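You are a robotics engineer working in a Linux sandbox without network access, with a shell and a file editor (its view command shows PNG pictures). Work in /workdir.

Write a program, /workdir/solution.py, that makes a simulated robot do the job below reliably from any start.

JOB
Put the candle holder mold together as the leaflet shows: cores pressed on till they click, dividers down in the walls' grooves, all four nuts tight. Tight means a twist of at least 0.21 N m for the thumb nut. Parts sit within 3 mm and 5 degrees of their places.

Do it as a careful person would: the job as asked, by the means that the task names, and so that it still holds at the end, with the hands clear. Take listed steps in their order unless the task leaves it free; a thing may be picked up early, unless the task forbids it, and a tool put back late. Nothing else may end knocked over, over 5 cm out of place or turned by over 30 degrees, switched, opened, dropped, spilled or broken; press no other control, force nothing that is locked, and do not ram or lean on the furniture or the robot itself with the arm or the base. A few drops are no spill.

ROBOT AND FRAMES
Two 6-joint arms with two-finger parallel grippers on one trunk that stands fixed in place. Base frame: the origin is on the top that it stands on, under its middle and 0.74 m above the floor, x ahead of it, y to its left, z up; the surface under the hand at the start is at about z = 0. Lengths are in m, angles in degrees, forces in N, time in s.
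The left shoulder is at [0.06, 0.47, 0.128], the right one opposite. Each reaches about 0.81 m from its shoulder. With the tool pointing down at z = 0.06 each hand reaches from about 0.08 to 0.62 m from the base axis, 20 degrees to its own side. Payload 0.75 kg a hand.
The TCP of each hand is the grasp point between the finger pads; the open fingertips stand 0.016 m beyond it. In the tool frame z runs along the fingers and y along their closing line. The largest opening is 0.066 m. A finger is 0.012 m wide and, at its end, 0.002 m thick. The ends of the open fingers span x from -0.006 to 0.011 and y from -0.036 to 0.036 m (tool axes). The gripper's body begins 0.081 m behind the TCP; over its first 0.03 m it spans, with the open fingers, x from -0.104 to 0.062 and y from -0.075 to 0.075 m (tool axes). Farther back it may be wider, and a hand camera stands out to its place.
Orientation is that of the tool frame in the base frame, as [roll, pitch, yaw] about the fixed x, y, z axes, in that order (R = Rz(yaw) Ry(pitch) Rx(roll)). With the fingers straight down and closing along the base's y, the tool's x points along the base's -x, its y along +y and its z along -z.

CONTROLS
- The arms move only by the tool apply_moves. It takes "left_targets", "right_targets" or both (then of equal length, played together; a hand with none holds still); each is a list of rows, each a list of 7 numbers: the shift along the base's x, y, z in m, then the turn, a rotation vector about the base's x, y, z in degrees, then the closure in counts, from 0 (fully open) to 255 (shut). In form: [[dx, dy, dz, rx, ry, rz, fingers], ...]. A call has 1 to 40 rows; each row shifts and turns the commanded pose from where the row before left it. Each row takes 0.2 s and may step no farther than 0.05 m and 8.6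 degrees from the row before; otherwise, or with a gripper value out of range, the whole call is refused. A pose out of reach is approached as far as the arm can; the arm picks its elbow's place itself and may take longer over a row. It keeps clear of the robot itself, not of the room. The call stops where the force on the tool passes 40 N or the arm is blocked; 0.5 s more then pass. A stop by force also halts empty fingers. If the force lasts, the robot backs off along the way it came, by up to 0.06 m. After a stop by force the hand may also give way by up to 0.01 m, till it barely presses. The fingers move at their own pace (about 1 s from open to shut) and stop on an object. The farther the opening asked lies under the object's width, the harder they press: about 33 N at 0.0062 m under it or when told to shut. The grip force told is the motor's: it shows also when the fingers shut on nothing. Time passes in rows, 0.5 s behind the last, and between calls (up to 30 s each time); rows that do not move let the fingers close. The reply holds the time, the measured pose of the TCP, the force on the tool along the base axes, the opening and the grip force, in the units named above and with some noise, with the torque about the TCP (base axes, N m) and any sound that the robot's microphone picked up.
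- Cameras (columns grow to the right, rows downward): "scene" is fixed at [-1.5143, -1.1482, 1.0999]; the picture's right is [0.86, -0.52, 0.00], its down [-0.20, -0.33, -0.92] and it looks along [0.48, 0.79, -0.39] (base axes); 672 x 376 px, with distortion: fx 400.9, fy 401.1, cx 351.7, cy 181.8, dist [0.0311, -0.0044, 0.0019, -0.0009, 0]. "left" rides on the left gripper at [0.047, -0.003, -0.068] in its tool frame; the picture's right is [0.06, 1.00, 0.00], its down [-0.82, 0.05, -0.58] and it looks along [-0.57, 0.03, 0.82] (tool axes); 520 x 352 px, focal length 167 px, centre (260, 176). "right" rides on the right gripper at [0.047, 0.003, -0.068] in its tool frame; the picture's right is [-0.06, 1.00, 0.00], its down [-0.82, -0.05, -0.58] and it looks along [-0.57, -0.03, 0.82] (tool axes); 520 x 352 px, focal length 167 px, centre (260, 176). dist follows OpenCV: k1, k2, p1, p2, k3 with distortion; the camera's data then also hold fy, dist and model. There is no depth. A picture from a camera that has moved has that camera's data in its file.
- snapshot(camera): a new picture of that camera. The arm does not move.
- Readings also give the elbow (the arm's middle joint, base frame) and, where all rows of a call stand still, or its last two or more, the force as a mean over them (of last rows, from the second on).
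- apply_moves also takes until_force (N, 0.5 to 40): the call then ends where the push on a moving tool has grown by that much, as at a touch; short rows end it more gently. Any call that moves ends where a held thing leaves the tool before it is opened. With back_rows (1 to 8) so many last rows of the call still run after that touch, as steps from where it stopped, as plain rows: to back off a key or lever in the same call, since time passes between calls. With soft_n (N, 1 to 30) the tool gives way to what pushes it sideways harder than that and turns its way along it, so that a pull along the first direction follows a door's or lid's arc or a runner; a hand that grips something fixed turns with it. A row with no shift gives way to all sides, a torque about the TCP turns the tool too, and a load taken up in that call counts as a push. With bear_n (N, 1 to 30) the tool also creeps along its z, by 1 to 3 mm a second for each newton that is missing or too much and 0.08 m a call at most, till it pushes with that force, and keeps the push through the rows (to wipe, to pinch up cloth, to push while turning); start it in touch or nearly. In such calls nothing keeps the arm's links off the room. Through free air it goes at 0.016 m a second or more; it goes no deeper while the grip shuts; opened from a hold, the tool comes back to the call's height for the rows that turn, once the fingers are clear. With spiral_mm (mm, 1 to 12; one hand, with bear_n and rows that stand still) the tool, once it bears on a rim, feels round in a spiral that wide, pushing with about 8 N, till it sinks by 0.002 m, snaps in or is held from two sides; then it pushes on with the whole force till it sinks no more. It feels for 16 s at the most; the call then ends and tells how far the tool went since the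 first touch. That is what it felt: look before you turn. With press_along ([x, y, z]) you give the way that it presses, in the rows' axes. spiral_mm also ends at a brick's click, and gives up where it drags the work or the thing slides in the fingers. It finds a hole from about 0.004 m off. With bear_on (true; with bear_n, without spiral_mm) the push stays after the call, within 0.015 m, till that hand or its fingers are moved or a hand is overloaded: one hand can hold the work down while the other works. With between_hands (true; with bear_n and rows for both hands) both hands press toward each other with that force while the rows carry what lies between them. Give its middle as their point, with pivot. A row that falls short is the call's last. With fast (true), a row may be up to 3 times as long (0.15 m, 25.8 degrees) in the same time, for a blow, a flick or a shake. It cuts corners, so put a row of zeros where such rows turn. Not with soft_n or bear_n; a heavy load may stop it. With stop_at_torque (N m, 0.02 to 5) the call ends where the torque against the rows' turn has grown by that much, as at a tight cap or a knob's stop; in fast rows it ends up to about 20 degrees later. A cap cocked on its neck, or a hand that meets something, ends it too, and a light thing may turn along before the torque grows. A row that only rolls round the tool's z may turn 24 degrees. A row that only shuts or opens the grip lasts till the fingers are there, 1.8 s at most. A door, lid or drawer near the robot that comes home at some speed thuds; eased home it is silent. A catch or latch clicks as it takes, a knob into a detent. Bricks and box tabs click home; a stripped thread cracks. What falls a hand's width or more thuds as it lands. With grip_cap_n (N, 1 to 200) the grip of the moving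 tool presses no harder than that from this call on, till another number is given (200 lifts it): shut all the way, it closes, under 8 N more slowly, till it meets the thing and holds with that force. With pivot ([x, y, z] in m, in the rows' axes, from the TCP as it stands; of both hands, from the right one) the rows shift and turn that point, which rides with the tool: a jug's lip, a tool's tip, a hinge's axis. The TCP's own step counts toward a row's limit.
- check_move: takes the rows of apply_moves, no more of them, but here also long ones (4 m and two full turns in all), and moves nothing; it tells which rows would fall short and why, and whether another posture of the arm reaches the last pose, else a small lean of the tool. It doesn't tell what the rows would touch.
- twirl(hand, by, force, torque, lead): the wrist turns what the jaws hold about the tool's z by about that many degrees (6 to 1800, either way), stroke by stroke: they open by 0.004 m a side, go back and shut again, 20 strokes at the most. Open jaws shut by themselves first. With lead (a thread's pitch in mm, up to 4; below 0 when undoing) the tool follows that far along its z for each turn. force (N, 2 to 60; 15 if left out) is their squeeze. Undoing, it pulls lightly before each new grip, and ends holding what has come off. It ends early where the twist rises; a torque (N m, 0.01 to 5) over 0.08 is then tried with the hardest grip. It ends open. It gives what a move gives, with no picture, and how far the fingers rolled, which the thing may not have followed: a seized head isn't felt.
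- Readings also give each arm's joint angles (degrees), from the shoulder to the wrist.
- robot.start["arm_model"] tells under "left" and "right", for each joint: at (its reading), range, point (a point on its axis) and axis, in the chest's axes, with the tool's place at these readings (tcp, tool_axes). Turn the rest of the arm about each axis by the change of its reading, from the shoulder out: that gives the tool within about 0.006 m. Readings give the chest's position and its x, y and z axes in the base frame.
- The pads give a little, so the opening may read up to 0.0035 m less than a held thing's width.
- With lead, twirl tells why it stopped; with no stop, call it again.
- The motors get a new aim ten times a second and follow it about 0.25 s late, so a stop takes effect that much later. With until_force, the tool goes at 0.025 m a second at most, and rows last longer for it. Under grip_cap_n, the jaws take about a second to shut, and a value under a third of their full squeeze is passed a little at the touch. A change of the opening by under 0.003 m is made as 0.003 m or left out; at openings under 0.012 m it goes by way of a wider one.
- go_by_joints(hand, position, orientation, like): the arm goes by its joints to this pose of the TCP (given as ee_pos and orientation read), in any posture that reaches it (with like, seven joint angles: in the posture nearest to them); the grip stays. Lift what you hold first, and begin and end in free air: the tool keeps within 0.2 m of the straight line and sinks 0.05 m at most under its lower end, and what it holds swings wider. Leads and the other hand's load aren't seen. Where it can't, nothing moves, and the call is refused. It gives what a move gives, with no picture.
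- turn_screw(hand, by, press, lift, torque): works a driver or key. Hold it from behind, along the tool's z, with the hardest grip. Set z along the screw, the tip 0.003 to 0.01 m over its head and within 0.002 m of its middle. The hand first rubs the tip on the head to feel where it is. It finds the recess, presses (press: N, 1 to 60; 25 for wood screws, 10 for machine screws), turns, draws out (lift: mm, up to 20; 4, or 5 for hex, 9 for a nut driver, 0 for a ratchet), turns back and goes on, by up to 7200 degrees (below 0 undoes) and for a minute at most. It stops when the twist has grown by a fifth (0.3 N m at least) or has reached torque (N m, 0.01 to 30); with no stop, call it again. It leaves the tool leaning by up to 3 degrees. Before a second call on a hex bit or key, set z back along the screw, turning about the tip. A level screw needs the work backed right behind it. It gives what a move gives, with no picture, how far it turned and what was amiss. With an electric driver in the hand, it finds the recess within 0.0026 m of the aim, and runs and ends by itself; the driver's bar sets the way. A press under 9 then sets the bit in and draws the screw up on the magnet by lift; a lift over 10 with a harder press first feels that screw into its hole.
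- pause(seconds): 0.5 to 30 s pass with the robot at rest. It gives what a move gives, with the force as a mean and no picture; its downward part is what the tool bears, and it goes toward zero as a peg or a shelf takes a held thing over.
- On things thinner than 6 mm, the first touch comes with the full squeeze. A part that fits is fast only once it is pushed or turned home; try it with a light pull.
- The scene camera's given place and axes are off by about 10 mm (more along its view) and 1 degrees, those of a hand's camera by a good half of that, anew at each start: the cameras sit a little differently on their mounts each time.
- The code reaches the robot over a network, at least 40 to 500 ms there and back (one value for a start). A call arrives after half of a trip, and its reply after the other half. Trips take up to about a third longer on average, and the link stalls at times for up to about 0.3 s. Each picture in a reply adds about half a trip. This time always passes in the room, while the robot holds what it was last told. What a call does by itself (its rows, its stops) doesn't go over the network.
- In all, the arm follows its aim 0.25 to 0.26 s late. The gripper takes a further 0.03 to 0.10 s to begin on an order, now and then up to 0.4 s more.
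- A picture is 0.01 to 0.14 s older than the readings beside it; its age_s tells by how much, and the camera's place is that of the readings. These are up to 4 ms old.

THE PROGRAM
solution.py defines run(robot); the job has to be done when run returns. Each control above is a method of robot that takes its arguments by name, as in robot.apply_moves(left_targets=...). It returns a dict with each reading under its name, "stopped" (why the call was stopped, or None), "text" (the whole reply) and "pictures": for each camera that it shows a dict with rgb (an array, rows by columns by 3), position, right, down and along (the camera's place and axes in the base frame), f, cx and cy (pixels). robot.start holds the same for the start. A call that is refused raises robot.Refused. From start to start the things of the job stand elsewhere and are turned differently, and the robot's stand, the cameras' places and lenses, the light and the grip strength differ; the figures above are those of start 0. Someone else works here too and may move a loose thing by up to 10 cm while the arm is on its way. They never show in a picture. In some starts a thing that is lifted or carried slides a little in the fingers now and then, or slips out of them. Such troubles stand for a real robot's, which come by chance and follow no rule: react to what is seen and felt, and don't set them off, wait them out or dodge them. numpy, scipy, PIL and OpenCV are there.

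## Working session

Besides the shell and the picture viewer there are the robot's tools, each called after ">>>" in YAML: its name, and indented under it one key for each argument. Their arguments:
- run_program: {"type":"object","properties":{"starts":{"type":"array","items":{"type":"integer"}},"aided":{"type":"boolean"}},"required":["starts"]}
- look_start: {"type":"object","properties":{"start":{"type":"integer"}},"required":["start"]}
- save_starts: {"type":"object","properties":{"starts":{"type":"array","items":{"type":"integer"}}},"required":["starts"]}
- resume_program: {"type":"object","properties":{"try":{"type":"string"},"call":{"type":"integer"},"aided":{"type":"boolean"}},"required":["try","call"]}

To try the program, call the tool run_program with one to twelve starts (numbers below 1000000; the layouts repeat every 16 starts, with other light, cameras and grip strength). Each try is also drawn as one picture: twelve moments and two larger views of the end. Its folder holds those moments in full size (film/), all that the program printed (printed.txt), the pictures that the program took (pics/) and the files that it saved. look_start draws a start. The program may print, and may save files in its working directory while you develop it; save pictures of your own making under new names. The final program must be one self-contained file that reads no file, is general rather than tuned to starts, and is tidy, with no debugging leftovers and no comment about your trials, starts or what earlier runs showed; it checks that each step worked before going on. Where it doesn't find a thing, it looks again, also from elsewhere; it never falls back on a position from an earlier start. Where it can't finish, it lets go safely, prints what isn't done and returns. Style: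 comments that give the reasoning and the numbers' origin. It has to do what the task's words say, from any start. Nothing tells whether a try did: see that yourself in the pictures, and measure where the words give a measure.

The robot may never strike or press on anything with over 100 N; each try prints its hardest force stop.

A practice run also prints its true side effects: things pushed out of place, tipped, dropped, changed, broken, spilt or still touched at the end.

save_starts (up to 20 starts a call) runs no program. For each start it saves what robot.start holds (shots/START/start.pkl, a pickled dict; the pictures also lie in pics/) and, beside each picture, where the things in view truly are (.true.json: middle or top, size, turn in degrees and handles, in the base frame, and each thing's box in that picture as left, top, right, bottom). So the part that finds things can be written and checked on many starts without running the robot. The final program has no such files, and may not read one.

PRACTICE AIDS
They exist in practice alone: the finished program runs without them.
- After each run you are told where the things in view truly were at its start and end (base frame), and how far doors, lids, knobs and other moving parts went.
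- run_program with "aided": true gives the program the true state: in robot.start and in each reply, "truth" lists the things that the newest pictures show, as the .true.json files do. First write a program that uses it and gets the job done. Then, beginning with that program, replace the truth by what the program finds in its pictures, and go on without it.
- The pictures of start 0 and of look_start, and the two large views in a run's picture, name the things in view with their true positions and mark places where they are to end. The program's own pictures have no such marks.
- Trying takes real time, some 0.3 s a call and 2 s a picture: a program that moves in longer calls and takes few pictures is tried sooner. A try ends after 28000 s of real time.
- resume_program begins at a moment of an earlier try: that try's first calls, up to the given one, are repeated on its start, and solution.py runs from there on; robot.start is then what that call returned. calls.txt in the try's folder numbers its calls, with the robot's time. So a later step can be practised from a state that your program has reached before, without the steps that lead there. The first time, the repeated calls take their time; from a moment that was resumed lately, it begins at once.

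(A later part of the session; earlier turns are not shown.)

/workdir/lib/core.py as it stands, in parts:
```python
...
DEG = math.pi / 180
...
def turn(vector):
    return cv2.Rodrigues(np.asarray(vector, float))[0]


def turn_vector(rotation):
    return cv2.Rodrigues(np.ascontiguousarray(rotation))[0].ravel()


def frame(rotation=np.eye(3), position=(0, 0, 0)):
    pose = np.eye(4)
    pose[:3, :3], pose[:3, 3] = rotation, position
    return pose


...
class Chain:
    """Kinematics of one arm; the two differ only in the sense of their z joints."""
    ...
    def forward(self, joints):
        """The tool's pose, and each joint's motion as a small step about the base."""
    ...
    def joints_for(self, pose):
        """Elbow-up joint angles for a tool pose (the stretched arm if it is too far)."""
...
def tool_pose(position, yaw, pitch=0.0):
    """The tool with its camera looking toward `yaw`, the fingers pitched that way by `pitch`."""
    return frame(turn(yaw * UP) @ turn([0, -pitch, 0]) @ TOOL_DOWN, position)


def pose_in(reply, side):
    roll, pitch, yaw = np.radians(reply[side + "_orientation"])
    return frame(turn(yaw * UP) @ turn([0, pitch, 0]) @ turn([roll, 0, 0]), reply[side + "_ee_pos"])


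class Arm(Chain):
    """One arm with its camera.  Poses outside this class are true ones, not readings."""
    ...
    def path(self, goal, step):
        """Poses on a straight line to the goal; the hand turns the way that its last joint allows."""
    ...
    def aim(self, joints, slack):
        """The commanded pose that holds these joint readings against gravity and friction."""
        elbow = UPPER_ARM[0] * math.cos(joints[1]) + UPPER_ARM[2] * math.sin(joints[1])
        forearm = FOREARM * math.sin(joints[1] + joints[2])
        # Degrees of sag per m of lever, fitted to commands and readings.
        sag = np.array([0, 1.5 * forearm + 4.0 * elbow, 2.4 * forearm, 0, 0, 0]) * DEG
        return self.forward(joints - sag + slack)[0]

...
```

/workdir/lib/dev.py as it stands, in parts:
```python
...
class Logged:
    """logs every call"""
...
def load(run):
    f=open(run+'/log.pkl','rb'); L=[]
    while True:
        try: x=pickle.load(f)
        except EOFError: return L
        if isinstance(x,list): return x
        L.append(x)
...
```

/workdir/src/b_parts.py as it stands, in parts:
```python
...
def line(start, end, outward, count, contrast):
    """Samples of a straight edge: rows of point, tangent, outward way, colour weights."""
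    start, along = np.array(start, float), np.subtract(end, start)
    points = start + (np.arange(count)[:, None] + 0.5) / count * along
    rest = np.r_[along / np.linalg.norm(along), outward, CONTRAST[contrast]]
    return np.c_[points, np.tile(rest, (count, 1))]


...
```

```bash
cd /workdir; cat runs/010_start8/log.txt
```

```text
[1] above tcp [379.31  48.75  65.7 ] err [-0.14  0.12 -0.7 ] [ 0.04 -0.12  0.02] F [-0.3  0.4 -0.4] op 66.0 0.1 t 93.0
[2] locate core [0.26 0.42 0.05] [-0.02 -0.03 -0.  ] 48 55 sd [0.09 0.09 0.23]
[3] lower tcp [379.15  48.67  41.05] err [ 0.31  0.6  -1.  ] [-0.13 -0.01  0.07] F [ 0.8 -1.8  0.4] op 66.0 0.0 t 94.6
[4] at tcp [377.96  50.59  19.26] err [ 1.49 -1.32  0.79] [-0.09 -0.2  -0.1 ] F [-0.9  1.2  0.2] op 66.0 0.0 t 96.6
[5]  settle tcp [379.59  48.2   21.18] err [-0.13  1.08 -1.13] [-0.19  0.19  0.09] F [-0.9  2.3 -0.3] op 66.0 0.1 t 98.3
[6]  settle tcp [379.17  50.11  18.73] err [ 0.29 -0.84  1.31] [ 0.11 -0.01  0.  ] F [-2.5  2.5 -0.2] op 66.0 0.1 t 100.1
[7] shut tcp [379.38  48.8   20.17] err [ 0.07  0.47 -0.12] [-0.09  0.09  0.09] F [-1.9  1.3 -1.1] op 38.9 33.1 t 101.8
[8] lifted tcp [379.3   48.75  68.9 ] err [0.16 0.52 1.15] [ 0.04 -0.02  0.01] F [ 0.6 -1.7  0.1] op 38.9 32.8 t 104.0
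[9] inhand core [ 0.02  0.15 -2.76] [-0.48 -0.77 -0.02] 27 40 sd [0.13 0.12 0.16 0.55 0.69 0.99]
[9]    truth core [0.379, 0.052, 0.058] -79.0 0 [0.049, 0.067]
[11] over 0.05 tcp [191.4  134.72  83.8 ] err [-0.18  1.25  2.63] [-0.07 -0.44  0.39] F [ 0.5 -1.  -0.7] op 38.9 32.3 t 110.0
[12] inhand core [-0.08 -0.02  0.1 ] [ 0.19 -0.52 -0.  ] 37 40 sd [0.11 0.12 0.16 0.4  0.35 0.99]
[12] locate plate [0.13 0.31 0.18] [-0.06 -0.02  0.03] 60 63 sd [0.08 0.06 0.15]
[12]    truth core [0.191, 0.137, 0.074] -79.0 1 [0.064, 0.083]
[13] over 0.016 tcp [190.4  136.87  52.58] err [ 0.73 -0.71 -0.06] [0.1  0.01 0.1 ] F [ 1.  -0.2 -1.2] op 38.9 32.7 t 112.2
[14] inhand core [-0.05 -0.08 -0.  ] [-0.34  0.33  0.  ] 38 40 sd [0.11 0.12 0.16 0.37 0.33 0.99]
[14] locate plate [ 0.11 -0.2   0.08] [-0.07 -0.04  0.07] 63 66 sd [0.08 0.07 0.11]
[14]    truth core [0.189, 0.139, 0.042] -79.0 1 [0.033, 0.052]
[15]  settle tcp [191.02 135.74  50.04] err [ 0.11  0.47 -0.38] [-0.04  0.19 -0.04] F [-0.4 -0.6 -1.2] op 38.9 32.8 t 115.0
[16]  settle tcp [190.78 136.42  50.54] err [ 0.35 -0.22 -0.88] [ 0.05 -0.11 -0.05] F [ 0.4  1.9 -0.6] op 38.9 32.9 t 117.6
[17]  settle tcp [190.79 136.62  49.54] err [ 0.34 -0.42  0.12] [ 0.06 -0.11  0.06] F [-0.9  2.  -0.6] op 38.9 32.5 t 120.1
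[18]  settle tcp [190.94 135.02  50.46] err [ 0.19  1.18 -0.81] [-0.25  0.29  0.17] F [ 0.8 -0.1 -0.5] op 38.9 32.9 t 122.7
[19] down 0.008 tcp [191.91 132.75  50.28] err [ -0.78   3.46 -13.62] [-0.44  0.89  0.18] F [-0.1 -0.6  0.8] op 38.9 32.9 t 123.9
[20] down 0.004 tcp [192.57 131.77  48.39] err [ -1.44   4.44 -11.74] [-0.53  1.2   0.2 ] F [ 0.5 -0.8  2.3] op 38.9 32.8 t 125.0
[21] down 0 tcp [192.54 131.58  44.51] err [-1.41  4.63 -7.85] [-0.61  1.3   0.13] F [ 0.3 -0.8  6.5] op 38.9 32.9 t 126.2
[22] down -0.004 tcp [193.06 130.99  44.41] err [-1.92  5.22 -7.75] [-0.61  1.5   0.23] F [-1.3  2.7 12.3] op 38.9 32.4 t 127.4
[23] down -0.008 tcp [194.14 129.72  43.42] err [-3.01  6.49 -6.76] [-0.8   2.11  0.26] F [ 0.6  2.3 13.3] op 38.9 32.8 t 128.6
[24] down -0.012 tcp [194.81 128.05  41.43] err [-3.68  8.16 -4.78] [-0.89  2.51  0.27] F [-1.2  1.5 17.2] op 38.9 33.2 t 129.7
[25] down -0.016 tcp [195.69 126.27  40.75] err [-4.55  9.94 -4.09] [-1.08  3.01  0.29] F [ 0.2  3.3 21.7] op 38.9 33.0 t 130.9
[26] down -0.02 tcp [196.35 124.98  39.97] err [-5.22 11.22 -3.31] [-1.28  3.42  0.3 ] F [-1.1  2.7 22.2] op 38.9 33.2 t 132.1
[27] inhand core [-3.28  2.29  1.71] [-1.12  0.14 -0.01] 22 40 sd [0.38 0.39 0.49 0.97 0.77 0.99]
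[27]    truth core [0.195, 0.126, 0.031] -82.0 17 [0.015, 0.048]
[28] open tcp [190.79 124.91  32.78] err [ 0.35 11.31  3.88] [-1.16  2.91 -0.55] F [-1.4 -2.5 14.9] op 55.4 0.1 t 133.3
[29] up tcp [190.67 134.51  80.46]  F [ 0.   0.4 -0.1] op 55.9 0.0 t 135.1
[30] locate plate [-0.01 -0.09 -0.12] [-0.14  0.03 -0.04] 84 89 sd [0.07 0.06 0.11]
[30] locate core [ 3.76 -9.9   0.35] [-0.03 -0.04  0.  ] 23 55 sd [0.14 0.12 0.48]
[30]    truth core [0.195, 0.126, 0.031] -82.0 17 [0.016, 0.047]
[30]    truth plate [0.19, 0.069, 0.038] -90.0 0 [0.0, 0.075]
[31] above tcp [378.39 -15.81  66.07] err [-1.91 -2.4  -1.07] [ 0.18 -0.31  0.31] F [-2.1  2.8 -1.3] op 65.9 0.0 t 139.5
[32] locate core [-0.07 -0.45  0.05] [-0.05 -0.   -0.  ] 48 54 sd [0.08 0.1  0.24]
[33] lower tcp [375.6  -20.62  43.02] err [ 1.05  2.   -2.97] [-0.12  0.4  -0.07] F [-1.9  4.4 -0.9] op 65.9 0.1 t 141.0
[34] at tcp [375.83 -17.86  18.2 ] err [ 0.82 -0.76  1.85] [-0.01 -0.2   0.07] F [-2.3  3.9  0. ] op 65.9 0.0 t 143.0
[35]  settle tcp [377.35 -19.95  20.71] err [-0.7   1.33 -0.66] [-0.01  0.2   0.05] F [-0.4  0.5  0.1] op 65.9 0.1 t 144.8
[36]  settle tcp [376.03 -17.87  15.7 ] err [ 0.61 -0.76  4.34] [-0.01 -0.3   0.08] F [ 0.1  1.6 -1. ] op 65.9 0.1 t 146.8
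[37] shut tcp [376.74 -18.76  18.91] err [-0.09  0.13  1.14] [-0.01  0.    0.07] F [-0.2  1.2 -0.9] op 38.699999999999996 33.0 t 148.4
[38] lifted tcp [375.71 -19.11  66.74] err [0.94 0.48 3.31] [-0.21 -0.2  -0.01] F [-1.3  0.7  0. ] op 38.699999999999996 32.7 t 151.4
[39] inhand core [ 0.24 -0.89 -1.56] [-0.59 -0.44 -0.  ] 29 40 sd [0.11 0.13 0.15 0.37 1.18 0.99]
[39]    truth core [0.376, -0.016, 0.06] -74.0 0 [0.051, 0.069]
[41] over 0.05 tcp [191.39  68.79  82.68] err [-1.11 -0.56 -0.33] [ 0.18 -0.07  0.43] F [-0.6  0.1 -1. ] op 38.699999999999996 32.5 t 157.4
[42] inhand core [ 0.05 -0.11 -0.14] [-0.4  -0.49  0.  ] 34 40 sd [0.1  0.13 0.14 0.3  0.43 0.99]
[42] locate plate [ 0.05  0.05 -0.34] [ 0.   -0.01  0.01] 57 60 sd [0.26 0.05 0.13]
[42]    truth core [0.191, 0.07, 0.077] -74.0 1 [0.067, 0.086]
[43] over 0.016 tcp [189.86  68.3   47.46] err [0.46 0.02 0.69] [-0.21 -0.04  0.17] F [ 0.5 -0.5 -0.4] op 38.699999999999996 32.8 t 159.6
[44] inhand core [ 0.01 -0.03 -0.08] [-0.06  0.01 -0.  ] 37 40 sd [0.1  0.13 0.15 0.27 0.41 0.99]
[44] locate plate [-0.8   0.12 -0.08] [-0.   -0.03 -0.04] 54 56 sd [0.62 0.06 0.1 ]
[44]    truth core [0.19, 0.07, 0.041] -73.0 1 [0.032, 0.051]
[45]  settle tcp [191.28  66.72  45.94] err [-1.09  0.78 -0.79] [-0.05  0.14 -0.16] F [ 0.4  0.2 -0.7] op 38.699999999999996 33.1 t 162.4
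[46]  settle tcp [190.06  68.52  44.83] err [ 0.13 -1.02  0.32] [ 0.06 -0.06 -0.16] F [ 0.2 -1.4 -0.6] op 38.699999999999996 33.2 t 165.0
[47]  settle tcp [190.45  67.62  45.94] err [-0.26 -0.12 -0.79] [ 0.05 -0.06 -0.17] F [-0.1  0.4 -0.8] op 38.699999999999996 32.5 t 167.6
[48] touch tcp [190.35  67.62  37.56] err [-0.16 -0.11 -5.41] [-0.02 -0.05 -0.12] F [ 0.5 -0.5  1.2] op 38.699999999999996 33.1 t 169.6
[49]    < apply_moves None ['the left tool went since the first touch: [-0.0003, 0.0086, -0.0003]']
[49] spiral tcp [190.16  76.37  32.94] err [ 0.03 -8.86 -0.79] [-1.35  1.13 -2.52] F [-7.9 -1.9 12.2] op 38.699999999999996 32.8 t 186.9
[50] inhand core [-0.    0.04  0.39] [-1.14 -0.24  0.  ] 37 40 sd [0.11 0.13 0.15 0.28 0.43 0.99]
[50]    truth core [0.19, 0.077, 0.027] -76.0 2 [0.017, 0.037]
[51] open tcp [191.55  76.54  32.95] err [-1.12 -9.35 -1.2 ] [-1.36  2.17 -0.09] F [-5.7 -2.  10.5] op 54.800000000000004 0.1 t 188.5
[52] up tcp [208.79  87.74  81.33]  F [ 0.9 -2.3  0.8] op 55.7 0.1 t 190.3
[53] locate plate [-0.04 -0.94  0.12] [-0.01  0.02  0.07] 68 76 sd [4.04 0.06 0.09]
[53] locate core [10.4   4.52 -0.2 ] [ 0.01 -0.03  0.01] 26 55 sd [0.12 0.21 0.36]
[53]    truth core [0.195, 0.082, 0.032] -84.0 20 [0.014, 0.05]
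[53]    truth plate [0.191, 0.078, 0.038] -90.0 0 [0.0, 0.075]
[55] above tcp [ 145.05 -170.55   64.47] err [ 0.29 -1.14  0.53] [-0.07 -0.07  0.17] F [-0.7  1.  -2. ] op 66.0 0.1 t 199.2
[56] locate core [-0.66 -0.64  0.61] [ 0.07 -0.05 -0.  ] 46 57 sd [0.1  0.09 0.26]
[57] lower tcp [ 145.44 -172.96   42.33] err [-0.47  0.44 -1.72] [-0.01 -0.06 -0.18] F [-0.1 -0.8 -0.6] op 66.0 0.1 t 201.0
[58] at tcp [ 144.38 -172.48   19.1 ] err [ 0.58 -0.04  1.51] [ 0.05 -0.05  0.06] F [ 0.  -0.1 -0.9] op 66.0 0.0 t 203.0
[59] shut tcp [ 145.48 -172.7    19.19] err [-0.52  0.18  1.42] [-0.16  0.04  0.06] F [ 0.9 -0.2  0.8] op 38.3 33.3 t 204.7
[60] lifted tcp [ 145.85 -169.11   73.63] err [-0.88 -3.41 -3.02] [ 0.07  0.74 -0.21] F [ 0.7  0.3 -0.9] op 38.3 33.3 t 206.9
[61] inhand core [ 0.28  0.16 -1.72] [-0.01 -0.45  0.01] 28 40 sd [0.14 0.13 0.18 0.85 1.04 0.99]
[61]    truth core [0.146, -0.17, 0.064] 143.0 1 [0.054, 0.073]
[63] over 0.05 tcp [192.94   0.85  82.16] err [-1.45 -0.66  2.83] [-0.18 -0.01  0.1 ] F [ 0.1  0.6 -0.7] op 38.3 32.5 t 212.6
[64] inhand core [ 0.04 -0.1  -0.13] [-0.07 -0.16  0.  ] 26 40 sd [0.13 0.13 0.19 0.91 0.75 0.99]
[64] locate plate [0.11 0.   0.81] [-0.03 -0.04 -0.1 ] 53 78 sd [2.08 0.11 0.19]
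[64]    truth core [0.192, -0.001, 0.072] 143.0 0 [0.063, 0.081]
[65] over 0.016 tcp [190.97  -0.64  52.22] err [ 0.36  1.   -0.34] [ 0.15 -0.05  0.07] F [ 0.7  0.9 -0.7] op 38.3 33.0 t 214.8
[66] inhand core [ 0.03 -0.01  0.05] [ 0.44  0.16 -0.  ] 37 41 sd [0.13 0.12 0.18 0.4  0.42 0.99]
[66] locate plate [7.6  0.31 0.37] [ 0.01 -0.26  0.24] 57 74 sd [1.01 0.13 0.17]
[66]    truth core [0.19, -0.002, 0.042] 143.0 1 [0.033, 0.051]
[67]  settle tcp [191.06   9.34  51.57] err [ 0.11 -1.42 -2.67] [-0.07  0.18  0.01] F [-0.6 -0.9  0.9] op 38.3 32.8 t 217.7
[68]  settle tcp [191.24   6.74  47.5 ] err [-0.07  1.19  1.4 ] [ 0.16 -0.09  0.  ] F [-0.3  0.3 -1.4] op 38.3 32.9 t 220.2
[69]  settle tcp [192.86   9.34  51.87] err [-1.69 -1.42 -2.96] [-0.07  0.29  0.01] F [-0.2 -0.4 -0.2] op 38.3 32.3 t 222.9
[70]  settle tcp [190.93   6.14  48.  ] err [0.24 1.78 0.9 ] [ 0.08 -0.3   0.1 ] F [-0.6 -0.6 -0.4] op 38.3 32.4 t 225.5
[71]  settle tcp [196.83   7.93  50.18] err [-2.66 -0.   -1.27] [-0.05  0.09 -0.19] F [ 0.7 -0.6 -1.1] op 38.3 33.1 t 228.1
[72]  settle tcp [192.54   7.02  45.79] err [1.63 0.9  3.11] [-0.04 -0.11  0.1 ] F [-0.4  0.5 -0.5] op 38.3 33.6 t 230.7
[73]  settle tcp [194.66  10.24  51.56] err [-0.49 -2.31 -2.66] [0.01 0.5  0.11] F [1.1 2.1 0. ] op 38.3 33.2 t 233.2
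[74]  settle tcp [192.71   4.84  46.52] err [1.47 3.09 2.38] [ 0.11 -0.7   0.01] F [-0.4 -0.9  0.3] op 38.3 32.3 t 235.8
[75]    < apply_moves stopped in row 6 (right hand): the force on the tool changed by as much as was asked; the commanded pose now lies on the row's line, as far along as the tool got ["stopped in row 6 (right hand): the force on the tool changed by as much as was asked; the commanded pose now lies on the row's line, as far along as the tool got"]
[75] touch tcp [194.55   7.8   43.97] err [-3.38  0.12 -8.07] [-0.17  0.18  0.09] F [-0.5  0.9  2.1] op 38.3 32.6 t 237.8
[76]    < apply_moves stopped in row 5 (right hand): it sank and bears again, or is held from two sides; the commanded pose is now the measured one ['the right tool went since the first touch: [-0.0035, 0.0015, -0.0083]', 'heard: snap', 'stopped in row 5 (right hand): it sank and bears again, or is held from two sides; the commanded pose is now the measured one']
[76] spiral tcp [191.54  10.45  35.63] err [-0.37 -2.52  0.27] [-0.22  1.57 -0.55] F [-0.2  1.  -1.4] op 38.3 32.6 t 248.7
[77] inhand core [-0.31 -0.18  0.29] [-0.58  0.8   0.  ] 37 40 sd [0.15 0.13 0.19 0.39 0.44 0.99]
[77]    truth core [0.191, 0.009, 0.026] 143.0 0 [0.017, 0.035]
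[78] open tcp [192.04  10.54  35.62] err [-0.82 -2.63  0.02] [-0.21  0.68  0.04] F [0.5 0.4 0.1] op 56.300000000000004 0.0 t 249.9
[79] up tcp [192.03   9.39  95.08]  F [0.9 0.4 0.6] op 56.300000000000004 0.1 t 251.7
[80] locate plate [ 2.19 -0.2  -0.5 ] [ 0.02  0.17 -0.21] 82 87 sd [0.07 0.08 0.11]
[80] locate core [1.12 2.1  1.27] [ 0.08 -0.06  0.01] 51 57 sd [0.11 0.1  0.3 ]
[80]    truth core [0.191, 0.009, 0.026] 143.0 0 [0.017, 0.035]
[80]    truth plate [0.191, 0.078, 0.038] -90.0 0 [0.0, 0.075]
```

```bash
cd /workdir; cat > tools/jt.py <<'EOF'
import sys; sys.path.insert(0,'/workdir/lib')
from core import *
import dev
run,h,a,b=sys.argv[1],sys.argv[2],int(sys.argv[3]),int(sys.argv[4])
L=dev.load(run); ch=Chain(h); last=None; cmd=None
for i,(n,kw,r) in enumerate(L):
    if 'left_ee_pos' not in r: continue
    q=ch.joints_for(pose_in(r,h))
    if a<=i<=b and h+'_targets' in kw:
        if cmd is None: cmd=Arm.aim(ch,last,np.zeros(6))
        P=[cmd]
        for row in kw[h+'_targets']: cmd=frame(turn(np.radians(row[3:6]))@cmd[:3,:3],cmd[:3,3]+row[:3]); P.append(cmd)
        sag=ch.joints_for(Arm.aim(ch,q,np.zeros(6)))-q
        pk=ch.joints_for(P[-2])-sag; en=ch.joints_for(P[-1])-sag
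        print(f'{i:3d} {len(P)-1:2d} moved',(q-last)/DEG,'peak-q',(pk-q)/DEG,'end-q',(en-q)/DEG)
    last=q
EOF
python tools/jt.py runs/010_start8 left 1 18; echo; python tools/jt.py runs/010_start8 left 31 48; echo;  python tools/jt.py runs/010_start8 right 55 75; cat tools/fric2.py | head -40
```

```text
  1 22 moved [ 38.34  72.07 -55.17  -2.19 -15.89 -11.91] peak-q [ 0.27  0.61  0.87 -0.13 -0.49 -0.28] end-q [-0.01 -0.11  0.33  0.03 -0.34 -0.03]
  3  4 moved [-0.04  1.23  2.61  0.16 -3.95 -0.03] peak-q [-0.31  0.63  1.05  0.06 -0.69 -0.35] end-q [-0.03 -0.1   0.52 -0.1  -0.55 -0.09]
  4  7 moved [-0.01  1.1   2.33 -0.03 -3.24 -0.19] peak-q [-0.16  0.87  0.45 -0.23 -0.53 -0.16] end-q [-0.01  0.14 -0.08 -0.07 -0.38  0.09]
  5  6 moved [-0.02  0.19 -0.73  0.09  0.15  0.15] peak-q [-0.05  0.89 -0.45 -0.32 -0.23  0.19] end-q [ 0.    0.17  0.09 -0.16 -0.38 -0.06]
  6  6 moved [ 0.02 -0.05  0.58 -0.31 -0.32  0.03] peak-q [ 0.05  0.45  0.22 -0.04 -0.06 -0.28] end-q [-0.02  0.22 -0.32  0.12 -0.07 -0.09]
  7  1 moved [-0.01  0.07 -0.42  0.21  0.24  0.02] peak-q [-0.01  0.15  0.1  -0.09 -0.3  -0.11] end-q [-0.01  0.15  0.1  -0.09 -0.3  -0.11]
  8  8 moved [ 0.06 -2.77 -4.58 -0.13  7.46  0.  ] peak-q [-0.1  -0.83 -0.34 -0.21 -0.09 -0.39] end-q [-0.06 -0.1   0.19 -0.05 -0.24 -0.14]
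 10 15 moved [ 15.5  -36.05  41.74   0.47  -4.8   14.98] peak-q [ 0.27 -0.63  0.42  0.02 -0.31  0.57] end-q [-0.01  0.09 -0.12 -0.14 -0.16  0.32]
 11  8 moved [-0.09  4.52  5.67  0.23 -9.85  0.5 ] peak-q [-0.16  0.15  0.75 -0.29 -0.36  0.37] end-q [ 0.06 -0.57  0.21 -0.37 -0.22  0.12]
 13  7 moved [-0.09  2.36  3.57  0.27 -6.25 -0.17] peak-q [-0.41  0.25  0.62  0.05 -0.36 -0.38] end-q [-0.13 -0.46  0.07 -0.11 -0.21 -0.13]
 15 10 moved [ 0.22  0.44 -0.06 -0.52 -0.44  0.51] peak-q [ 0.21  0.34 -0.49 -0.26 -0.22  0.34] end-q [-0.07 -0.38  0.04 -0.1  -0.07  0.09]
 16 10 moved [-0.01  0.01 -0.12  0.01  0.43 -0.03] peak-q [-0.34  0.32 -0.09  0.08 -0.2  -0.16] end-q [-0.06 -0.3   0.17 -0.08 -0.35  0.08]
 17 10 moved [-0.01  0.08  0.12 -0.   -0.19  0.09] peak-q [-0.32  0.16  0.59  0.06 -0.59 -0.07] end-q [-0.04 -0.38  0.05 -0.08 -0.44 -0.01]
 18 10 moved [-0.01 -0.12 -0.05  0.18 -0.31 -0.  ] peak-q [-0.28 -0.25 -0.12 -0.12 -0.29 -0.26] end-q [-0.03 -0.26  0.1  -0.26 -0.13 -0.01]

 31 17 moved [-11.8   49.39 -80.9   -0.38  31.4  -11.92] peak-q [-0.04  0.58  1.01 -0.01 -0.81 -0.38] end-q [ 0.24 -0.14  0.47  0.15 -0.66 -0.13]
 33  4 moved [ 0.42 -0.37  5.13  0.21 -5.49  0.05] peak-q [ 0.34 -0.59  1.06  0.24 -0.72 -0.5 ] end-q [ 0.06  0.12  0.54  0.08 -0.57 -0.25]
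 34  7 moved [-0.16  0.5   3.77 -0.03 -3.67 -0.01] peak-q [-0.23  1.08  0.26 -0.05 -0.34 -0.5 ] end-q [ 0.05  0.33 -0.22  0.11 -0.22 -0.25]
 35  6 moved [ 0.    0.42 -1.29 -0.05  0.48 -0.01] peak-q [-0.07  0.75 -0.05 -0.   -0.27 -0.49] end-q [ 0.05  0.02  0.51  0.16 -0.43 -0.24]
 36  6 moved [-0.02 -0.14  1.22  0.06 -0.59 -0.01] peak-q [-0.07 -0.87  0.54  0.2  -0.2  -0.48] end-q [ 0.07 -0.14 -0.    0.09 -0.05 -0.23]
 37  1 moved [ 0.   -0.08 -0.47 -0.04  0.24 -0.  ] peak-q [ 0.07 -0.07  0.46  0.13 -0.29 -0.23] end-q [ 0.07 -0.07  0.46  0.13 -0.29 -0.23]
 38  8 moved [ 0.03  0.17 -9.47  0.23  9.48 -0.03] peak-q [ 0.07  0.37  0.18 -0.14 -0.11 -0.4 ] end-q [ 0.04 -0.35  0.72 -0.05 -0.26 -0.15]
 40 15 moved [ 14.71 -42.25  59.82   0.45 -16.67  14.32] peak-q [ 0.42 -0.92  0.45  0.07  0.02  0.45] end-q [ 0.13 -0.2  -0.09 -0.09  0.17  0.2 ]
 41  8 moved [-0.05  3.03  6.26 -0.39 -9.48  0.65] peak-q [ 0.51  0.43  0.64 -0.1  -0.22  0.08] end-q [ 0.23 -0.28  0.09  0.06 -0.07 -0.17]
 43  7 moved [-0.22  2.88  2.93  1.05 -5.69 -0.52] peak-q [-0.11  0.4   0.55 -0.01 -0.06 -0.44] end-q [ 0.17 -0.32  0.   -0.18  0.09 -0.19]
 45 10 moved [-0.01  0.44 -0.39 -0.26 -0.07 -0.09] peak-q [ 0.51  0.38 -0.32 -0.33 -0.1   0.31] end-q [ 0.23 -0.34  0.22 -0.16  0.05  0.06]
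 46 10 moved [ 0.09 -0.12  0.43 -0.02 -0.09  0.1 ] peak-q [ 0.43 -0.41  0.53 -0.04 -0.01  0.22] end-q [ 0.15 -0.25 -0.   -0.13  0.14 -0.03]
 47 10 moved [-0.01  0.06 -0.34  0.    0.28 -0.02] peak-q [ 0.25  0.34 -0.42  0.03  0.01  0.24] end-q [ 0.16 -0.31  0.12 -0.13 -0.14 -0.01]
 48  6 moved [-0.02  0.73  0.64  0.09 -1.41 -0.03] peak-q [ 0.39  0.39  0.72 -0.05 -0.41  0.25] end-q [ 0.39  0.39  0.72 -0.05 -0.41  0.25]

 55 19 moved [ 59.58  33.07   4.54  -1.12 -37.63  -6.12] peak-q [ 0.04  0.36  0.42 -0.24 -0.02 -0.38] end-q [-0.24 -0.35 -0.13 -0.08  0.12 -0.12]
 57  4 moved [-0.23  2.23  2.35  0.07 -4.6   0.09] peak-q [-0.41  0.55  0.57  0.07 -0.43 -0.13] end-q [-0.13 -0.16  0.03 -0.08 -0.28 -0.2 ]
 58  7 moved [ 0.18  3.1   1.61  0.07 -4.73 -0.12] peak-q [-0.03  0.34  0.49 -0.1  -0.17 -0.32] end-q [-0.31 -0.38 -0.05 -0.16 -0.02 -0.07]
 59  1 moved [-0.07 -0.03  0.02 -0.29 -0.06  0.13] peak-q [-0.24 -0.34 -0.08  0.13  0.03 -0.2 ] end-q [-0.24 -0.34 -0.08  0.13  0.03 -0.2 ]
 60  8 moved [ 0.   -6.49 -4.6   0.24 10.37  0.11] peak-q [-0.22 -0.83 -0.21  0.32  0.29 -0.65] end-q [-0.17 -0.12  0.34  0.15  0.14 -0.4 ]
 62 14 moved [  0.27  28.09 -53.9    0.35  27.2    0.57] peak-q [ 0.15  0.73 -0.41  0.1  -0.01 -0.07] end-q [-0.14  0.01  0.12 -0.06 -0.15 -0.32]
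 63  8 moved [-0.1   2.7   6.75 -0.39 -9.79 -0.41] peak-q [-0.29  0.4   0.69 -0.04 -0.01 -0.44] end-q [-0.07 -0.33  0.15  0.12  0.14 -0.19]
 65  7 moved [-0.03  1.46  3.5   0.52 -4.94 -0.23] peak-q [ 0.16  0.57  0.46  0.12  0.01 -0.26] end-q [-0.08 -0.15 -0.09 -0.04  0.17 -0.02]
 67 10 moved [ 0.52  1.77 -2.96 -0.57  0.98  0.7 ] peak-q [ 0.06  0.61 -0.15 -0.11 -0.02 -0.05] end-q [-0.22 -0.11  0.39  0.05 -0.17 -0.31]
 68 10 moved [-0.2  -0.03  0.88  0.26 -0.59 -0.28] peak-q [-0.39  0.24  0.51  0.03 -0.06 -0.39] end-q [-0.11 -0.04 -0.03 -0.13  0.09 -0.14]
 69 10 moved [ 0.    0.03 -0.94 -0.28  0.55  0.09] peak-q [ 0.16  0.41 -0.02 -0.18 -0.06  0.19] end-q [-0.12 -0.07  0.51 -0.02 -0.2  -0.06]
 70 10 moved [ 0.04 -0.05  0.87  0.21 -0.25 -0.13] peak-q [ 0.13  0.23  0.71  0.03 -0.4   0.32] end-q [-0.15 -0.02  0.17 -0.13 -0.25  0.07]
 71 10 moved [-0.54  0.24 -0.86 -0.17  0.24 -0.18] peak-q [-0.23  0.62 -0.12 -0.12 -0.22 -0.33] end-q [ 0.05 -0.1   0.42  0.04 -0.37 -0.08]
 72 10 moved [ 0.44  0.04  0.82  0.03 -0.66  0.14] peak-q [ 0.16 -0.11  0.38  0.17  0.12  0.03] end-q [-0.12 -0.13 -0.15  0.01  0.27 -0.22]
 73 10 moved [-0.14 -0.09 -1.01  0.01  0.49 -0.15] peak-q [-0.43 -0.28 -0.26  0.17  0.43 -0.32] end-q [-0.15 -0.04  0.28  0.01  0.28 -0.07]
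 74 10 moved [-0.03  0.03  0.97  0.21  0.18  0.  ] peak-q [-0.32  0.33  0.29 -0.04  0.12  0.17] end-q [-0.12 -0.07 -0.25 -0.2   0.1  -0.07]
 75  6 moved [ 0.03  0.25  0.08 -0.37 -1.18  0.07] peak-q [-0.14  0.94  0.35 -0.01 -0.11  0.11] end-q [-0.14  0.94  0.35 -0.01 -0.11  0.11]
import sys,pickle; sys.path.insert(0,'lib')
from kin import *
np.set_printoptions(precision=2,suppress=True,linewidth=200)
log=pickle.load(open(sys.argv[1]+'/log.pkl','rb')); h='left'
C=pose(log[0][2],h); out=[]; i=[0,1,3,4,5,6]
for name,kw,r in log:
    if name=='apply_moves' and h+'_targets' in kw:
        for row in kw[h+'_targets']: C=T(rv(np.radians(row[3:6]))@C[:3,:3],C[:3,3]+row[:3])
    elif name=='go_by_joints': C=T(Rot.from_euler('xyz',kw['orientation'],degrees=True).as_matrix(),kw['position'])
    elif name!='pause': continue
    q=np.array(r[h+'_joint angles']); qc=ik(h,C,q); qm=ik(h,pose(r,h),q)
    P,A,F=frames(h,q); J=np.r_[np.cross(A,F[:3,3]-P).T,A.T]; tau=J.T@np.r_[r[h+'_force'],r[h+'_ft_torque']]
    out.append(((qm-qc)[i],tau))
    if len(sys.argv)>2: print(r['time_s'],name[0],(pose(r,h)[:3,3]-C[:3,3])*1000,(qm-qc)[i],tau)
E_=np.array([o[0] for o in out]);Tq=np.array([o[1] for o in out])
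for j in range(6):
    a=np.polyfit(E_[:,j],Tq[:,j],1); print(j,'k Nm/rad',a[0]*57.3,'centre',-a[1]/a[0],'res',np.std(np.polyval(a,E_[:,j])-Tq[:,j]),'range',E_[:,j].min(),E_[:,j].max())
```

```bash
cd /workdir; python tools/fric2.py runs/006_start12 1 | cut -c1-80; grep -n "" runs/010_start8/calls.txt | sed -n 47,70p
```

```text
2.0 g [-1.9  4.3 -9.1] [-0.07  0.27  1.32  0.02 -0.2   0.24] [-0.27 -0.04  0.95 
4.5 p [-2.   3.6 -9.3] [-0.08  0.47  1.03  0.19 -0.02 -0.1 ] [0.38 0.67 1.33 0.2
7.1 p [-1.8  3.3 -9.1] [-0.09  0.55  0.88  0.18  0.07 -0.1 ] [-0.21  0.35  0.97 
9.7 p [-1.7  3.1 -9. ] [-0.05  0.55  0.84  0.1   0.04 -0.05] [ 0.01 -0.05  0.66 
12.3 p [-1.7  2.8 -8.9] [-0.05  0.54  0.84  0.15 -0.03 -0.06] [0.17 0.01 0.49 0.
14.9 p [-1.5  2.7 -8.8] [-0.07  0.58  0.76  0.15  0.01 -0.08] [ 0.2  -0.    0.49
17.4 p [-1.5  2.5 -8.8] [-0.05  0.62  0.7   0.15  0.03 -0.06] [-0.22  0.18  0.5 
20.0 p [-1.4  2.4 -8.8] [-0.06  0.65  0.65  0.15  0.05 -0.07] [ 0.47  0.3   0.49
22.6 p [-1.3  2.3 -8.8] [-0.06  0.67  0.61  0.15  0.07 -0.07] [-0.04  0.04  0.23
25.2 p [-1.3  2.3 -9. ] [-0.06  0.68  0.63  0.15  0.04 -0.07] [ 0.2  -0.16  0.25
27.8 p [-1.2  2.2 -9. ] [-0.07  0.71  0.59  0.15  0.06 -0.08] [-0.06  0.48  0.66
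28.6 a [ -0.6   3.1 -16.2] [-0.07  1.04  1.43 -0.12 -0.46 -0.15] [-0.23  0.04  0
30.2 p [ -0.5   2.7 -15. ] [-0.06  1.12  1.08 -0.12 -0.19 -0.14] [ 0.05  0.36  0
31.8 p [ -0.5   2.4 -14.6] [-0.01  1.13  0.97 -0.2  -0.15 -0.09] [-0.17  0.76  0
33.3 p [ -0.5   2.5 -14.2] [-0.03  1.04  1.05 -0.15 -0.22 -0.12] [ 0.37 -0.02  0
34.9 p [ -0.5   2.3 -13.9] [-0.02  1.08  0.93 -0.15 -0.14 -0.1 ] [ 0.18  0.34  0
36.5 p [ -0.5   2.1 -13.7] [-0.03  1.05  0.94 -0.1  -0.2  -0.12] [-0.21  0.16  0
38.1 p [ -0.5   2.1 -13.3] [ 0.01  1.    0.94 -0.19 -0.2  -0.08] [-0.1  -0.22  0
39.6 p [ -0.5   2.  -13.1] [ 0.01  1.02  0.87 -0.19 -0.15 -0.07] [-0.01  0.16  0
41.2 p [ -0.5   1.9 -12.9] [ 0.02  1.04  0.8  -0.19 -0.1  -0.07] [-0.06  0.22  0
45.8 p [ -0.6   1.5 -12.7] [ 0.03  1.03  0.77 -0.14 -0.15 -0.06] [ 0.27  0.22  0
50.4 p [ -0.6   1.3 -12.4] [ 0.08  1.03  0.71 -0.22 -0.14 -0.01] [ 0.21 -0.7  -0
55.0 p [ -0.8   1.2 -11.8] [ 0.08  0.95  0.72 -0.17 -0.16 -0.  ] [-0.49  0.47  0
59.6 p [ -0.9   1.  -11.6] [ 0.11  0.98  0.64 -0.17 -0.11  0.02] [-0.22 -0.01  0
64.1 p [ -0.9   1.  -11.4] [ 0.11  0.98  0.61 -0.17 -0.07  0.02] [-0.03 -0.04 -0
68.7 p [ -1.    0.9 -11.3] [ 0.12  0.99  0.57 -0.17 -0.05  0.03] [-0.12  0.28  0
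73.3 p [ -1.    0.8 -11.2] [ 0.16  0.97  0.59 -0.26 -0.09  0.08] [ 0.37 -0.19 -0
77.9 p [ -1.    0.8 -11.1] [ 0.16  0.97  0.57 -0.26 -0.07  0.08] [-0.67  0.53  0
78.7 a [ -1.4  -2.4 -14.1] [ 0.4   1.79 -0.04 -0.23 -0.01  0.53] [-0.01 -0.25 -1
80.3 p [ -1.9  -1.2 -14.6] [ 0.37  1.63  0.3  -0.19 -0.06  0.49] [-0.22 -0.21 -1
81.8 p [ -1.9  -1.1 -14.6] [ 0.36  1.61  0.33 -0.19 -0.07  0.49] [-0.16 -0.09 -0
83.4 p [ -1.9  -0.9 -14.5] [ 0.35  1.58  0.37 -0.2  -0.08  0.47] [-0.14 -0.15 -0
85.0 p [ -1.9  -0.7 -14.4] [ 0.33  1.54  0.41 -0.2  -0.08  0.46] [ 0.15  0.09 -0
86.6 p [ -1.9  -0.7 -14.3] [ 0.33  1.54  0.39 -0.2  -0.06  0.46] [ 0.06 -0.08 -0
88.2 p [ -1.9  -0.6 -14.2] [ 0.33  1.52  0.4  -0.2  -0.05  0.46] [-0.7   0.32 -0
89.8 p [ -1.9  -0.4 -14.1] [ 0.31  1.48  0.44 -0.2  -0.05  0.44] [ 0.14  0.03 -0
91.3 p [ -1.9  -0.3 -14. ] [ 0.31  1.46  0.46 -0.2  -0.05  0.44] [-0.13  0.09 -0
95.9 p [ -2.   -0.1 -13.5] [ 0.32  1.3   0.6  -0.23 -0.17  0.45] [ 0.2  -0.07 -0
100.6 p [ -2.    0.1 -13.2] [ 0.31  1.26  0.61 -0.23 -0.14  0.44] [-0.26  0.12 -
105.2 p [ -1.7   0.4 -12.8] [ 0.26  1.23  0.58 -0.23 -0.08  0.39] [-0.1  -0.38 -
109.8 p [ -1.7   0.5 -12.5] [ 0.23  1.14  0.65 -0.18 -0.15  0.35] [-0.59 -0.18 -
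114.4 p [ -1.7   0.6 -12.2] [ 0.22  1.12  0.63 -0.18 -0.11  0.35] [-0.04 -0.04 -
119.0 p [ -1.7   0.7 -11.9] [ 0.25  1.06  0.67 -0.27 -0.13  0.38] [ 0.3   0.14  
123.5 p [ -1.7   0.7 -11.8] [ 0.23  0.99  0.75 -0.21 -0.23  0.35] [ 0.01 -0.69 -
128.1 p [ -1.7   0.8 -11.6] [ 0.22  0.97  0.74 -0.21 -0.21  0.35] [ 0.07  0.09 -
128.9 a [ -1.9   3.  -11.4] [ 0.09  0.65  1.2  -0.18 -0.2   0.21] [-0.29  0.62  
130.5 p [ -1.6   2.9 -11. ] [ 0.1   0.66  1.11 -0.27 -0.17  0.23] [-0.05  0.36  
132.1 p [ -1.5   2.8 -10.7] [ 0.07  0.62  1.12 -0.22 -0.22  0.2 ] [0.03 0.15 0.6
133.7 p [ -1.4   2.6 -10.5] [ 0.07  0.66  1.01 -0.22 -0.16  0.2 ] [0.03 0.25 0.5
135.2 p [ -1.7   2.5 -10.2] [ 0.09  0.58  1.08 -0.16 -0.23  0.21] [-0.03  0.17  
139.8 p [-1.5  2.2 -9.9] [ 0.13  0.61  0.97 -0.25 -0.21  0.15] [0.13 0.09 0.13 0
144.4 p [-1.5  2.  -9.8] [ 0.14  0.64  0.9  -0.25 -0.17  0.16] [-0.28 -0.11  0.2
149.0 p [-1.2  1.7 -9.5] [ 0.1   0.66  0.81 -0.2  -0.19  0.12] [-0.1   0.07  0.1
153.6 p [-1.2  1.6 -9.5] [ 0.11  0.68  0.79 -0.2  -0.18  0.13] [-0.6   0.3   0.3
154.3 a [-3.3  1.8 -9.4] [ 0.34  0.47  1.09 -0.25 -0.19  0.37] [-0.31  0.25  1.0
155.9 p [-3.1  1.7 -9.2] [ 0.31  0.44  1.09 -0.2  -0.25  0.33] [ 0.14 -0.17  0.5
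157.5 p [-2.9  1.6 -9.1] [ 0.29  0.48  1.01 -0.2  -0.21  0.31] [0.2  0.62 1.21 0
159.1 p [-2.8  1.4 -9.1] [ 0.29  0.53  0.94 -0.2  -0.18  0.31] [-0.25  0.45  0.8
160.7 p [-2.6  1.3 -9. ] [ 0.28  0.56  0.86 -0.2  -0.14  0.3 ] [0.17 0.24 0.74 0
165.3 p [-2.4  1.  -9.1] [ 0.29  0.54  0.92 -0.23 -0.31  0.31] [0.31 0.18 0.74 0
169.8 p [-2.1  0.9 -9. ] [ 0.26  0.59  0.82 -0.23 -0.26  0.39] [0.2  0.47 0.82 0
174.4 p [-1.9  0.8 -8.9] [ 0.25  0.63  0.74 -0.23 -0.22  0.37] [ 0.42 -0.26  0.1
179.0 p [-1.7  0.7 -8.7] [ 0.24  0.67  0.65 -0.23 -0.16  0.36] [ 0.12 -0.28  0.0
182.6 a [ -2.1   1.8 -12.7] [ 0.21  0.7   1.36 -0.24 -0.33  0.31] [0.14 0.69 0.9
184.2 p [ -1.9   1.7 -12.4] [ 0.17  0.68  1.34 -0.18 -0.37  0.28] [-0.3  -0.13  
187.8 a [-0.7 -0.4 -6.2] [ 0.21  0.67  0.16 -0.25 -0.04  0.33] [ 0.03 -0.39 -0.4
189.3 p [-0.7 -0.2 -6.5] [ 0.19  0.63  0.27 -0.25 -0.12  0.31] [ 0.04 -0.23 -0.5
192.9 a [ -1.8   1.9 -13.2] [ 0.17  0.72  1.43 -0.24 -0.42  0.28] [ 0.09  0.23  
194.5 p [ -1.7   1.7 -12. ] [ 0.15  0.7   1.23 -0.19 -0.28  0.26] [-0.17  0.37  
198.1 a [-0.5 -0.2 -5.2] [ 0.14  0.68 -0.04 -0.16  0.21  0.25] [-0.09 -0.31 -0.3
199.7 p [-0.6  0.  -6. ] [ 0.13  0.64  0.16 -0.16  0.03  0.25] [ 0.04 -0.5  -0.5
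0 k Nm/rad -7.952585048627426 centre -0.06658994105986818 res 0.2481087925712392
1 k Nm/rad -10.366436387303898 centre 1.3553806788895104 res 0.29966996908116694
2 k Nm/rad 83.41435242638262 centre 0.6444432727416076 res 0.3753872615955283 ra
3 k Nm/rad 4.976711936567511 centre -0.14443049974576688 res 0.10980448556091224
4 k Nm/rad -54.67038034951848 centre -0.024617411543906016 res 0.371280060265001
5 k Nm/rad 4.402254542031025 centre 0.004536821257633832 res 0.02655785033765666
47:47 93.0 s apply_moves
48:48 93.0 s snapshot
49:49 94.6 s apply_moves
50:50 96.6 s apply_moves
51:51 98.3 s apply_moves
52:52 100.1 s apply_moves
53:53 101.8 s apply_moves
54:54 104.0 s apply_moves
55:55 104.0 s snapshot
56:56 107.8 s apply_moves
57:57 110.0 s apply_moves
58:58 110.0 s snapshot
59:59 112.2 s apply_moves
60:60 112.2 s snapshot
61:61 115.0 s apply_moves
62:62 117.6 s apply_moves
63:63 120.1 s apply_moves
64:64 122.7 s apply_moves
65:65 123.9 s apply_moves
66:66 125.0 s apply_moves
67:67 126.2 s apply_moves
68:68 127.4 s apply_moves
69:69 128.6 s apply_moves
70:70 129.7 s apply_moves
```

```bash
cd /workdir
cat > solution.py <<'EOF'
import sys; sys.path.insert(0,'/workdir/lib')
from ex import *
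def run(robot):
    R=dev.Logged(robot); out=[]; ch={h:Chain(h) for h in('left','right')}; q={}; cmd={}
    for h,sg in(('left',1),('right',-1)):
        cmd[h]=tool_pose((.33,.16*sg,.13),-50*sg*DEG); q[h]=ch[h].joints_for(cmd[h])
        R.go_by_joints(hand=h,position=list(cmd[h][:3,3]),orientation=[180,0,180-50*sg])
    def go(steps):
        kw={}
        for h in ch:
            rows=[]
            for s in steps:
                q[h]=q[h]+s*DEG*np.array([.5,1,-1,.5,.5,.5]); b=ch[h].forward(q[h])[0]; a=cmd[h]; cmd[h]=b
                rows.append([*(b[:3,3]-a[:3,3]),*(turn_vector(b[:3,:3]@a[:3,:3].T)/DEG),0])
            kw[h+'_targets']=np.array(rows).tolist()
        r=R.apply_moves(**kw)
        out.append((r['time_s'],steps,{h:(q[h].copy(),ch[h].joints_for(pose_in(r,h))) for h in ch}))
    def st(s,n):
        go([s])
        for i in range(n): go([0])
    st(2.5,5)
    for i in range(9): st(-.3,1)
    for i in range(14): st(.15,1)
    for i in range(3): st(-.7,4)
    st(2,3); st(-.7,4)
    A=np.repeat(np.array([1.2,-1.05,.9,-.75,.6,-.45,.3,-.15,0]),2); go(list(np.diff(np.r_[0,A]))); st(0,3)
    go(list(np.diff(np.r_[0,A+.1]))); st(0,2); go(list(np.diff(np.r_[0,A+.1]))); st(0,2)
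    pickle.dump(out,open('id.pkl','wb'))
EOF
cat > tools/idplot.py <<'EOF'
import sys,pickle,cv2,numpy as np
ims=[]
for run in sys.argv[1:]:
    out=pickle.load(open(run+'/id.pkl','rb'))
    for h in('left','right'):
        row=[]
        for j in(0,1,2,4):
            t=np.array([o[0] for o in out]); c=np.degrees([o[2][h][0][j] for o in out]); m=np.degrees([o[2][h][1][j] for o in out]); sg=-1 if j==2 else 1
            im=np.full((400,520,3),255,np.uint8); k=(200 if j in(0,4) else 100)*sg; sag=np.mean(m[-10:]-c[-10:]); c0=(c.max()+c.min())/2
            for y in range(0,400,50): cv2.line(im,(0,y),(520,y),(220,220,220))
            X=np.int32((t-t[0])/(t[-1]-t[0])*510+5)
            cv2.polylines(im,[np.c_[X,np.int32(200-k*(c-c0))]],False,(255,0,0)); cv2.polylines(im,[np.c_[X,np.int32(200-k*(m-sag-c0))]],False,(0,0,255))
            cv2.putText(im,f'{run[-2:]} {h} J{j+1} sag {sag:.2f} T{t[-1]-t[0]:.0f}',(5,390),0,.6,(0,0,0)); row.append(im)
        ims.append(np.hstack(row))
cv2.imwrite('/workdir/tmp/a.png',np.vstack(ims))
EOF
```

```text
(no output)
```

>>> run_program:
  starts: [8,12]
  aided: true

```text
start 8: the program ran to its end; ended at 83 s after 91 calls; force stops 0; side effects: none; picture: runs/011_start8/film.png
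truly, at the start (base frame, m): mold base plate middle [0.19, 0.069, 0.038], turned -90.0 degrees; grooved mold wall middle [0.458, 0.238, 0.02], turned 0.0 degrees; grooved mold wall middle [0.251, 0.317, 0.02], turned -166.0 degrees; mold divider middle [0.221, -0.205, 0.026], turned -90.0 degrees; mold divider middle [0.257, -0.205, 0.026], turned -90.0 degrees; mold divider middle [0.293, -0.205, 0.026], turned -90.0 degrees; mold divider middle [0.329, -0.205, 0.026], turned -90.0 degrees; round mold core middle [0.376, -0.015, 0.009], turned -74.0 degrees; round mold core middle [0.145, -0.174, 0.009], turned 143.0 degrees; round mold core middle [0.378, 0.052, 0.009], turned -79.0 degrees; thumb nut middle [0.36, -0.116, 0.007], turned 68.0 degrees; thumb nut middle [0.384, -0.253, 0.007], turned -163.0 degrees; thumb nut middle [0.325, -0.296, 0.007], turned 44.0 degrees; thumb nut middle [0.401, -0.171, 0.007], turned -120.0 degrees; leaflet middle [0.569, -0.021, 0.133], turned -94.0 degrees; large mixing cup middle [0.57, -0.44, 0.054], turned 131.0 degrees
truly, at the end (base frame, m): mold base plate middle [0.19, 0.069, 0.038], turned -90.0 degrees; grooved mold wall middle [0.458, 0.238, 0.02], turned 0.0 degrees; grooved mold wall middle [0.251, 0.317, 0.02], turned -166.0 degrees; mold divider middle [0.221, -0.205, 0.026], turned -90.0 degrees; mold divider middle [0.257, -0.205, 0.026], turned -90.0 degrees; mold divider middle [0.293, -0.205, 0.026], turned -90.0 degrees; mold divider middle [0.329, -0.205, 0.026], turned -90.0 degrees; round mold core middle [0.376, -0.015, 0.009], turned -74.0 degrees; round mold core middle [0.145, -0.174, 0.009], turned 143.0 degrees; round mold core middle [0.378, 0.052, 0.009], turned -79.0 degrees; thumb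 nut middle [0.36, -0.116, 0.007], turned 68.0 degrees; thumb nut middle [0.384, -0.253, 0.007], turned -163.0 degrees; thumb nut middle [0.325, -0.296, 0.007], turned 44.0 degrees; thumb nut middle [0.401, -0.171, 0.007], turned -120.0 degrees; leaflet middle [0.569, -0.021, 0.133], turned -94.0 degrees; large mixing cup middle [0.62, -0.36, 0.054], turned -86.0 degrees

start 12: the program ran to its end; ended at 84 s after 91 calls; force stops 0; side effects: none; picture: runs/011_start12/film.png
truly, at the start (base frame, m): mold base plate middle [0.28, 0.026, 0.038], turned -90.0 degrees; grooved mold wall middle [0.267, 0.247, 0.02], turned 168.0 degrees; grooved mold wall middle [0.345, 0.398, 0.02], turned -175.0 degrees; mold divider middle [0.221, -0.205, 0.026], turned -90.0 degrees; mold divider middle [0.257, -0.205, 0.026], turned -90.0 degrees; mold divider middle [0.293, -0.205, 0.026], turned -90.0 degrees; mold divider middle [0.329, -0.205, 0.026], turned -90.0 degrees; round mold core middle [0.387, 0.156, 0.009], turned -87.0 degrees; round mold core middle [0.406, -0.129, 0.009], turned -30.0 degrees; round mold core middle [0.391, -0.053, 0.009], turned 69.0 degrees; thumb nut middle [0.165, 0.017, 0.007], turned 116.0 degrees; thumb nut middle [0.406, -0.202, 0.007], turned -109.0 degrees; thumb nut middle [0.178, -0.327, 0.007], turned -112.0 degrees; thumb nut middle [0.299, -0.314, 0.007], turned 23.0 degrees; poured mosaic piece middle [0.413, 0.506, 0.008], turned -140.0 degrees; poured mosaic piece middle [0.316, 0.506, 0.008], turned -75.0 degrees
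truly, at the end (base frame, m): mold base plate middle [0.28, 0.026, 0.038], turned -90.0 degrees; grooved mold wall middle [0.267, 0.247, 0.02], turned 168.0 degrees; grooved mold wall middle [0.345, 0.398, 0.02], turned -175.0 degrees; mold divider middle [0.221, -0.205, 0.026], turned -90.0 degrees; mold divider middle [0.257, -0.205, 0.026], turned -90.0 degrees; mold divider middle [0.293, -0.205, 0.026], turned -90.0 degrees; mold divider middle [0.329, -0.205, 0.026], turned -90.0 degrees; round mold core middle [0.387, 0.156, 0.009], turned -87.0 degrees; round mold core middle [0.406, -0.129, 0.009], turned -30.0 degrees; round mold core middle [0.391, -0.053, 0.009], turned 69.0 degrees; thumb nut middle [0.165, 0.017, 0.007], turned 116.0 degrees; thumb nut middle [0.406, -0.202, 0.007], turned -109.0 degrees; thumb nut middle [0.178, -0.327, 0.007], turned -112.0 degrees; thumb nut middle [0.299, -0.314, 0.007], turned 23.0 degrees; leaflet middle [0.566, 0.079, 0.133], turned -92.0 degrees; poured mosaic piece middle [0.316, 0.506, 0.008], turned -75.0 degrees
```

```bash
cd /workdir; python tools/idplot.py runs/011_start8 runs/011_start12
```

```text
(no output)
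```

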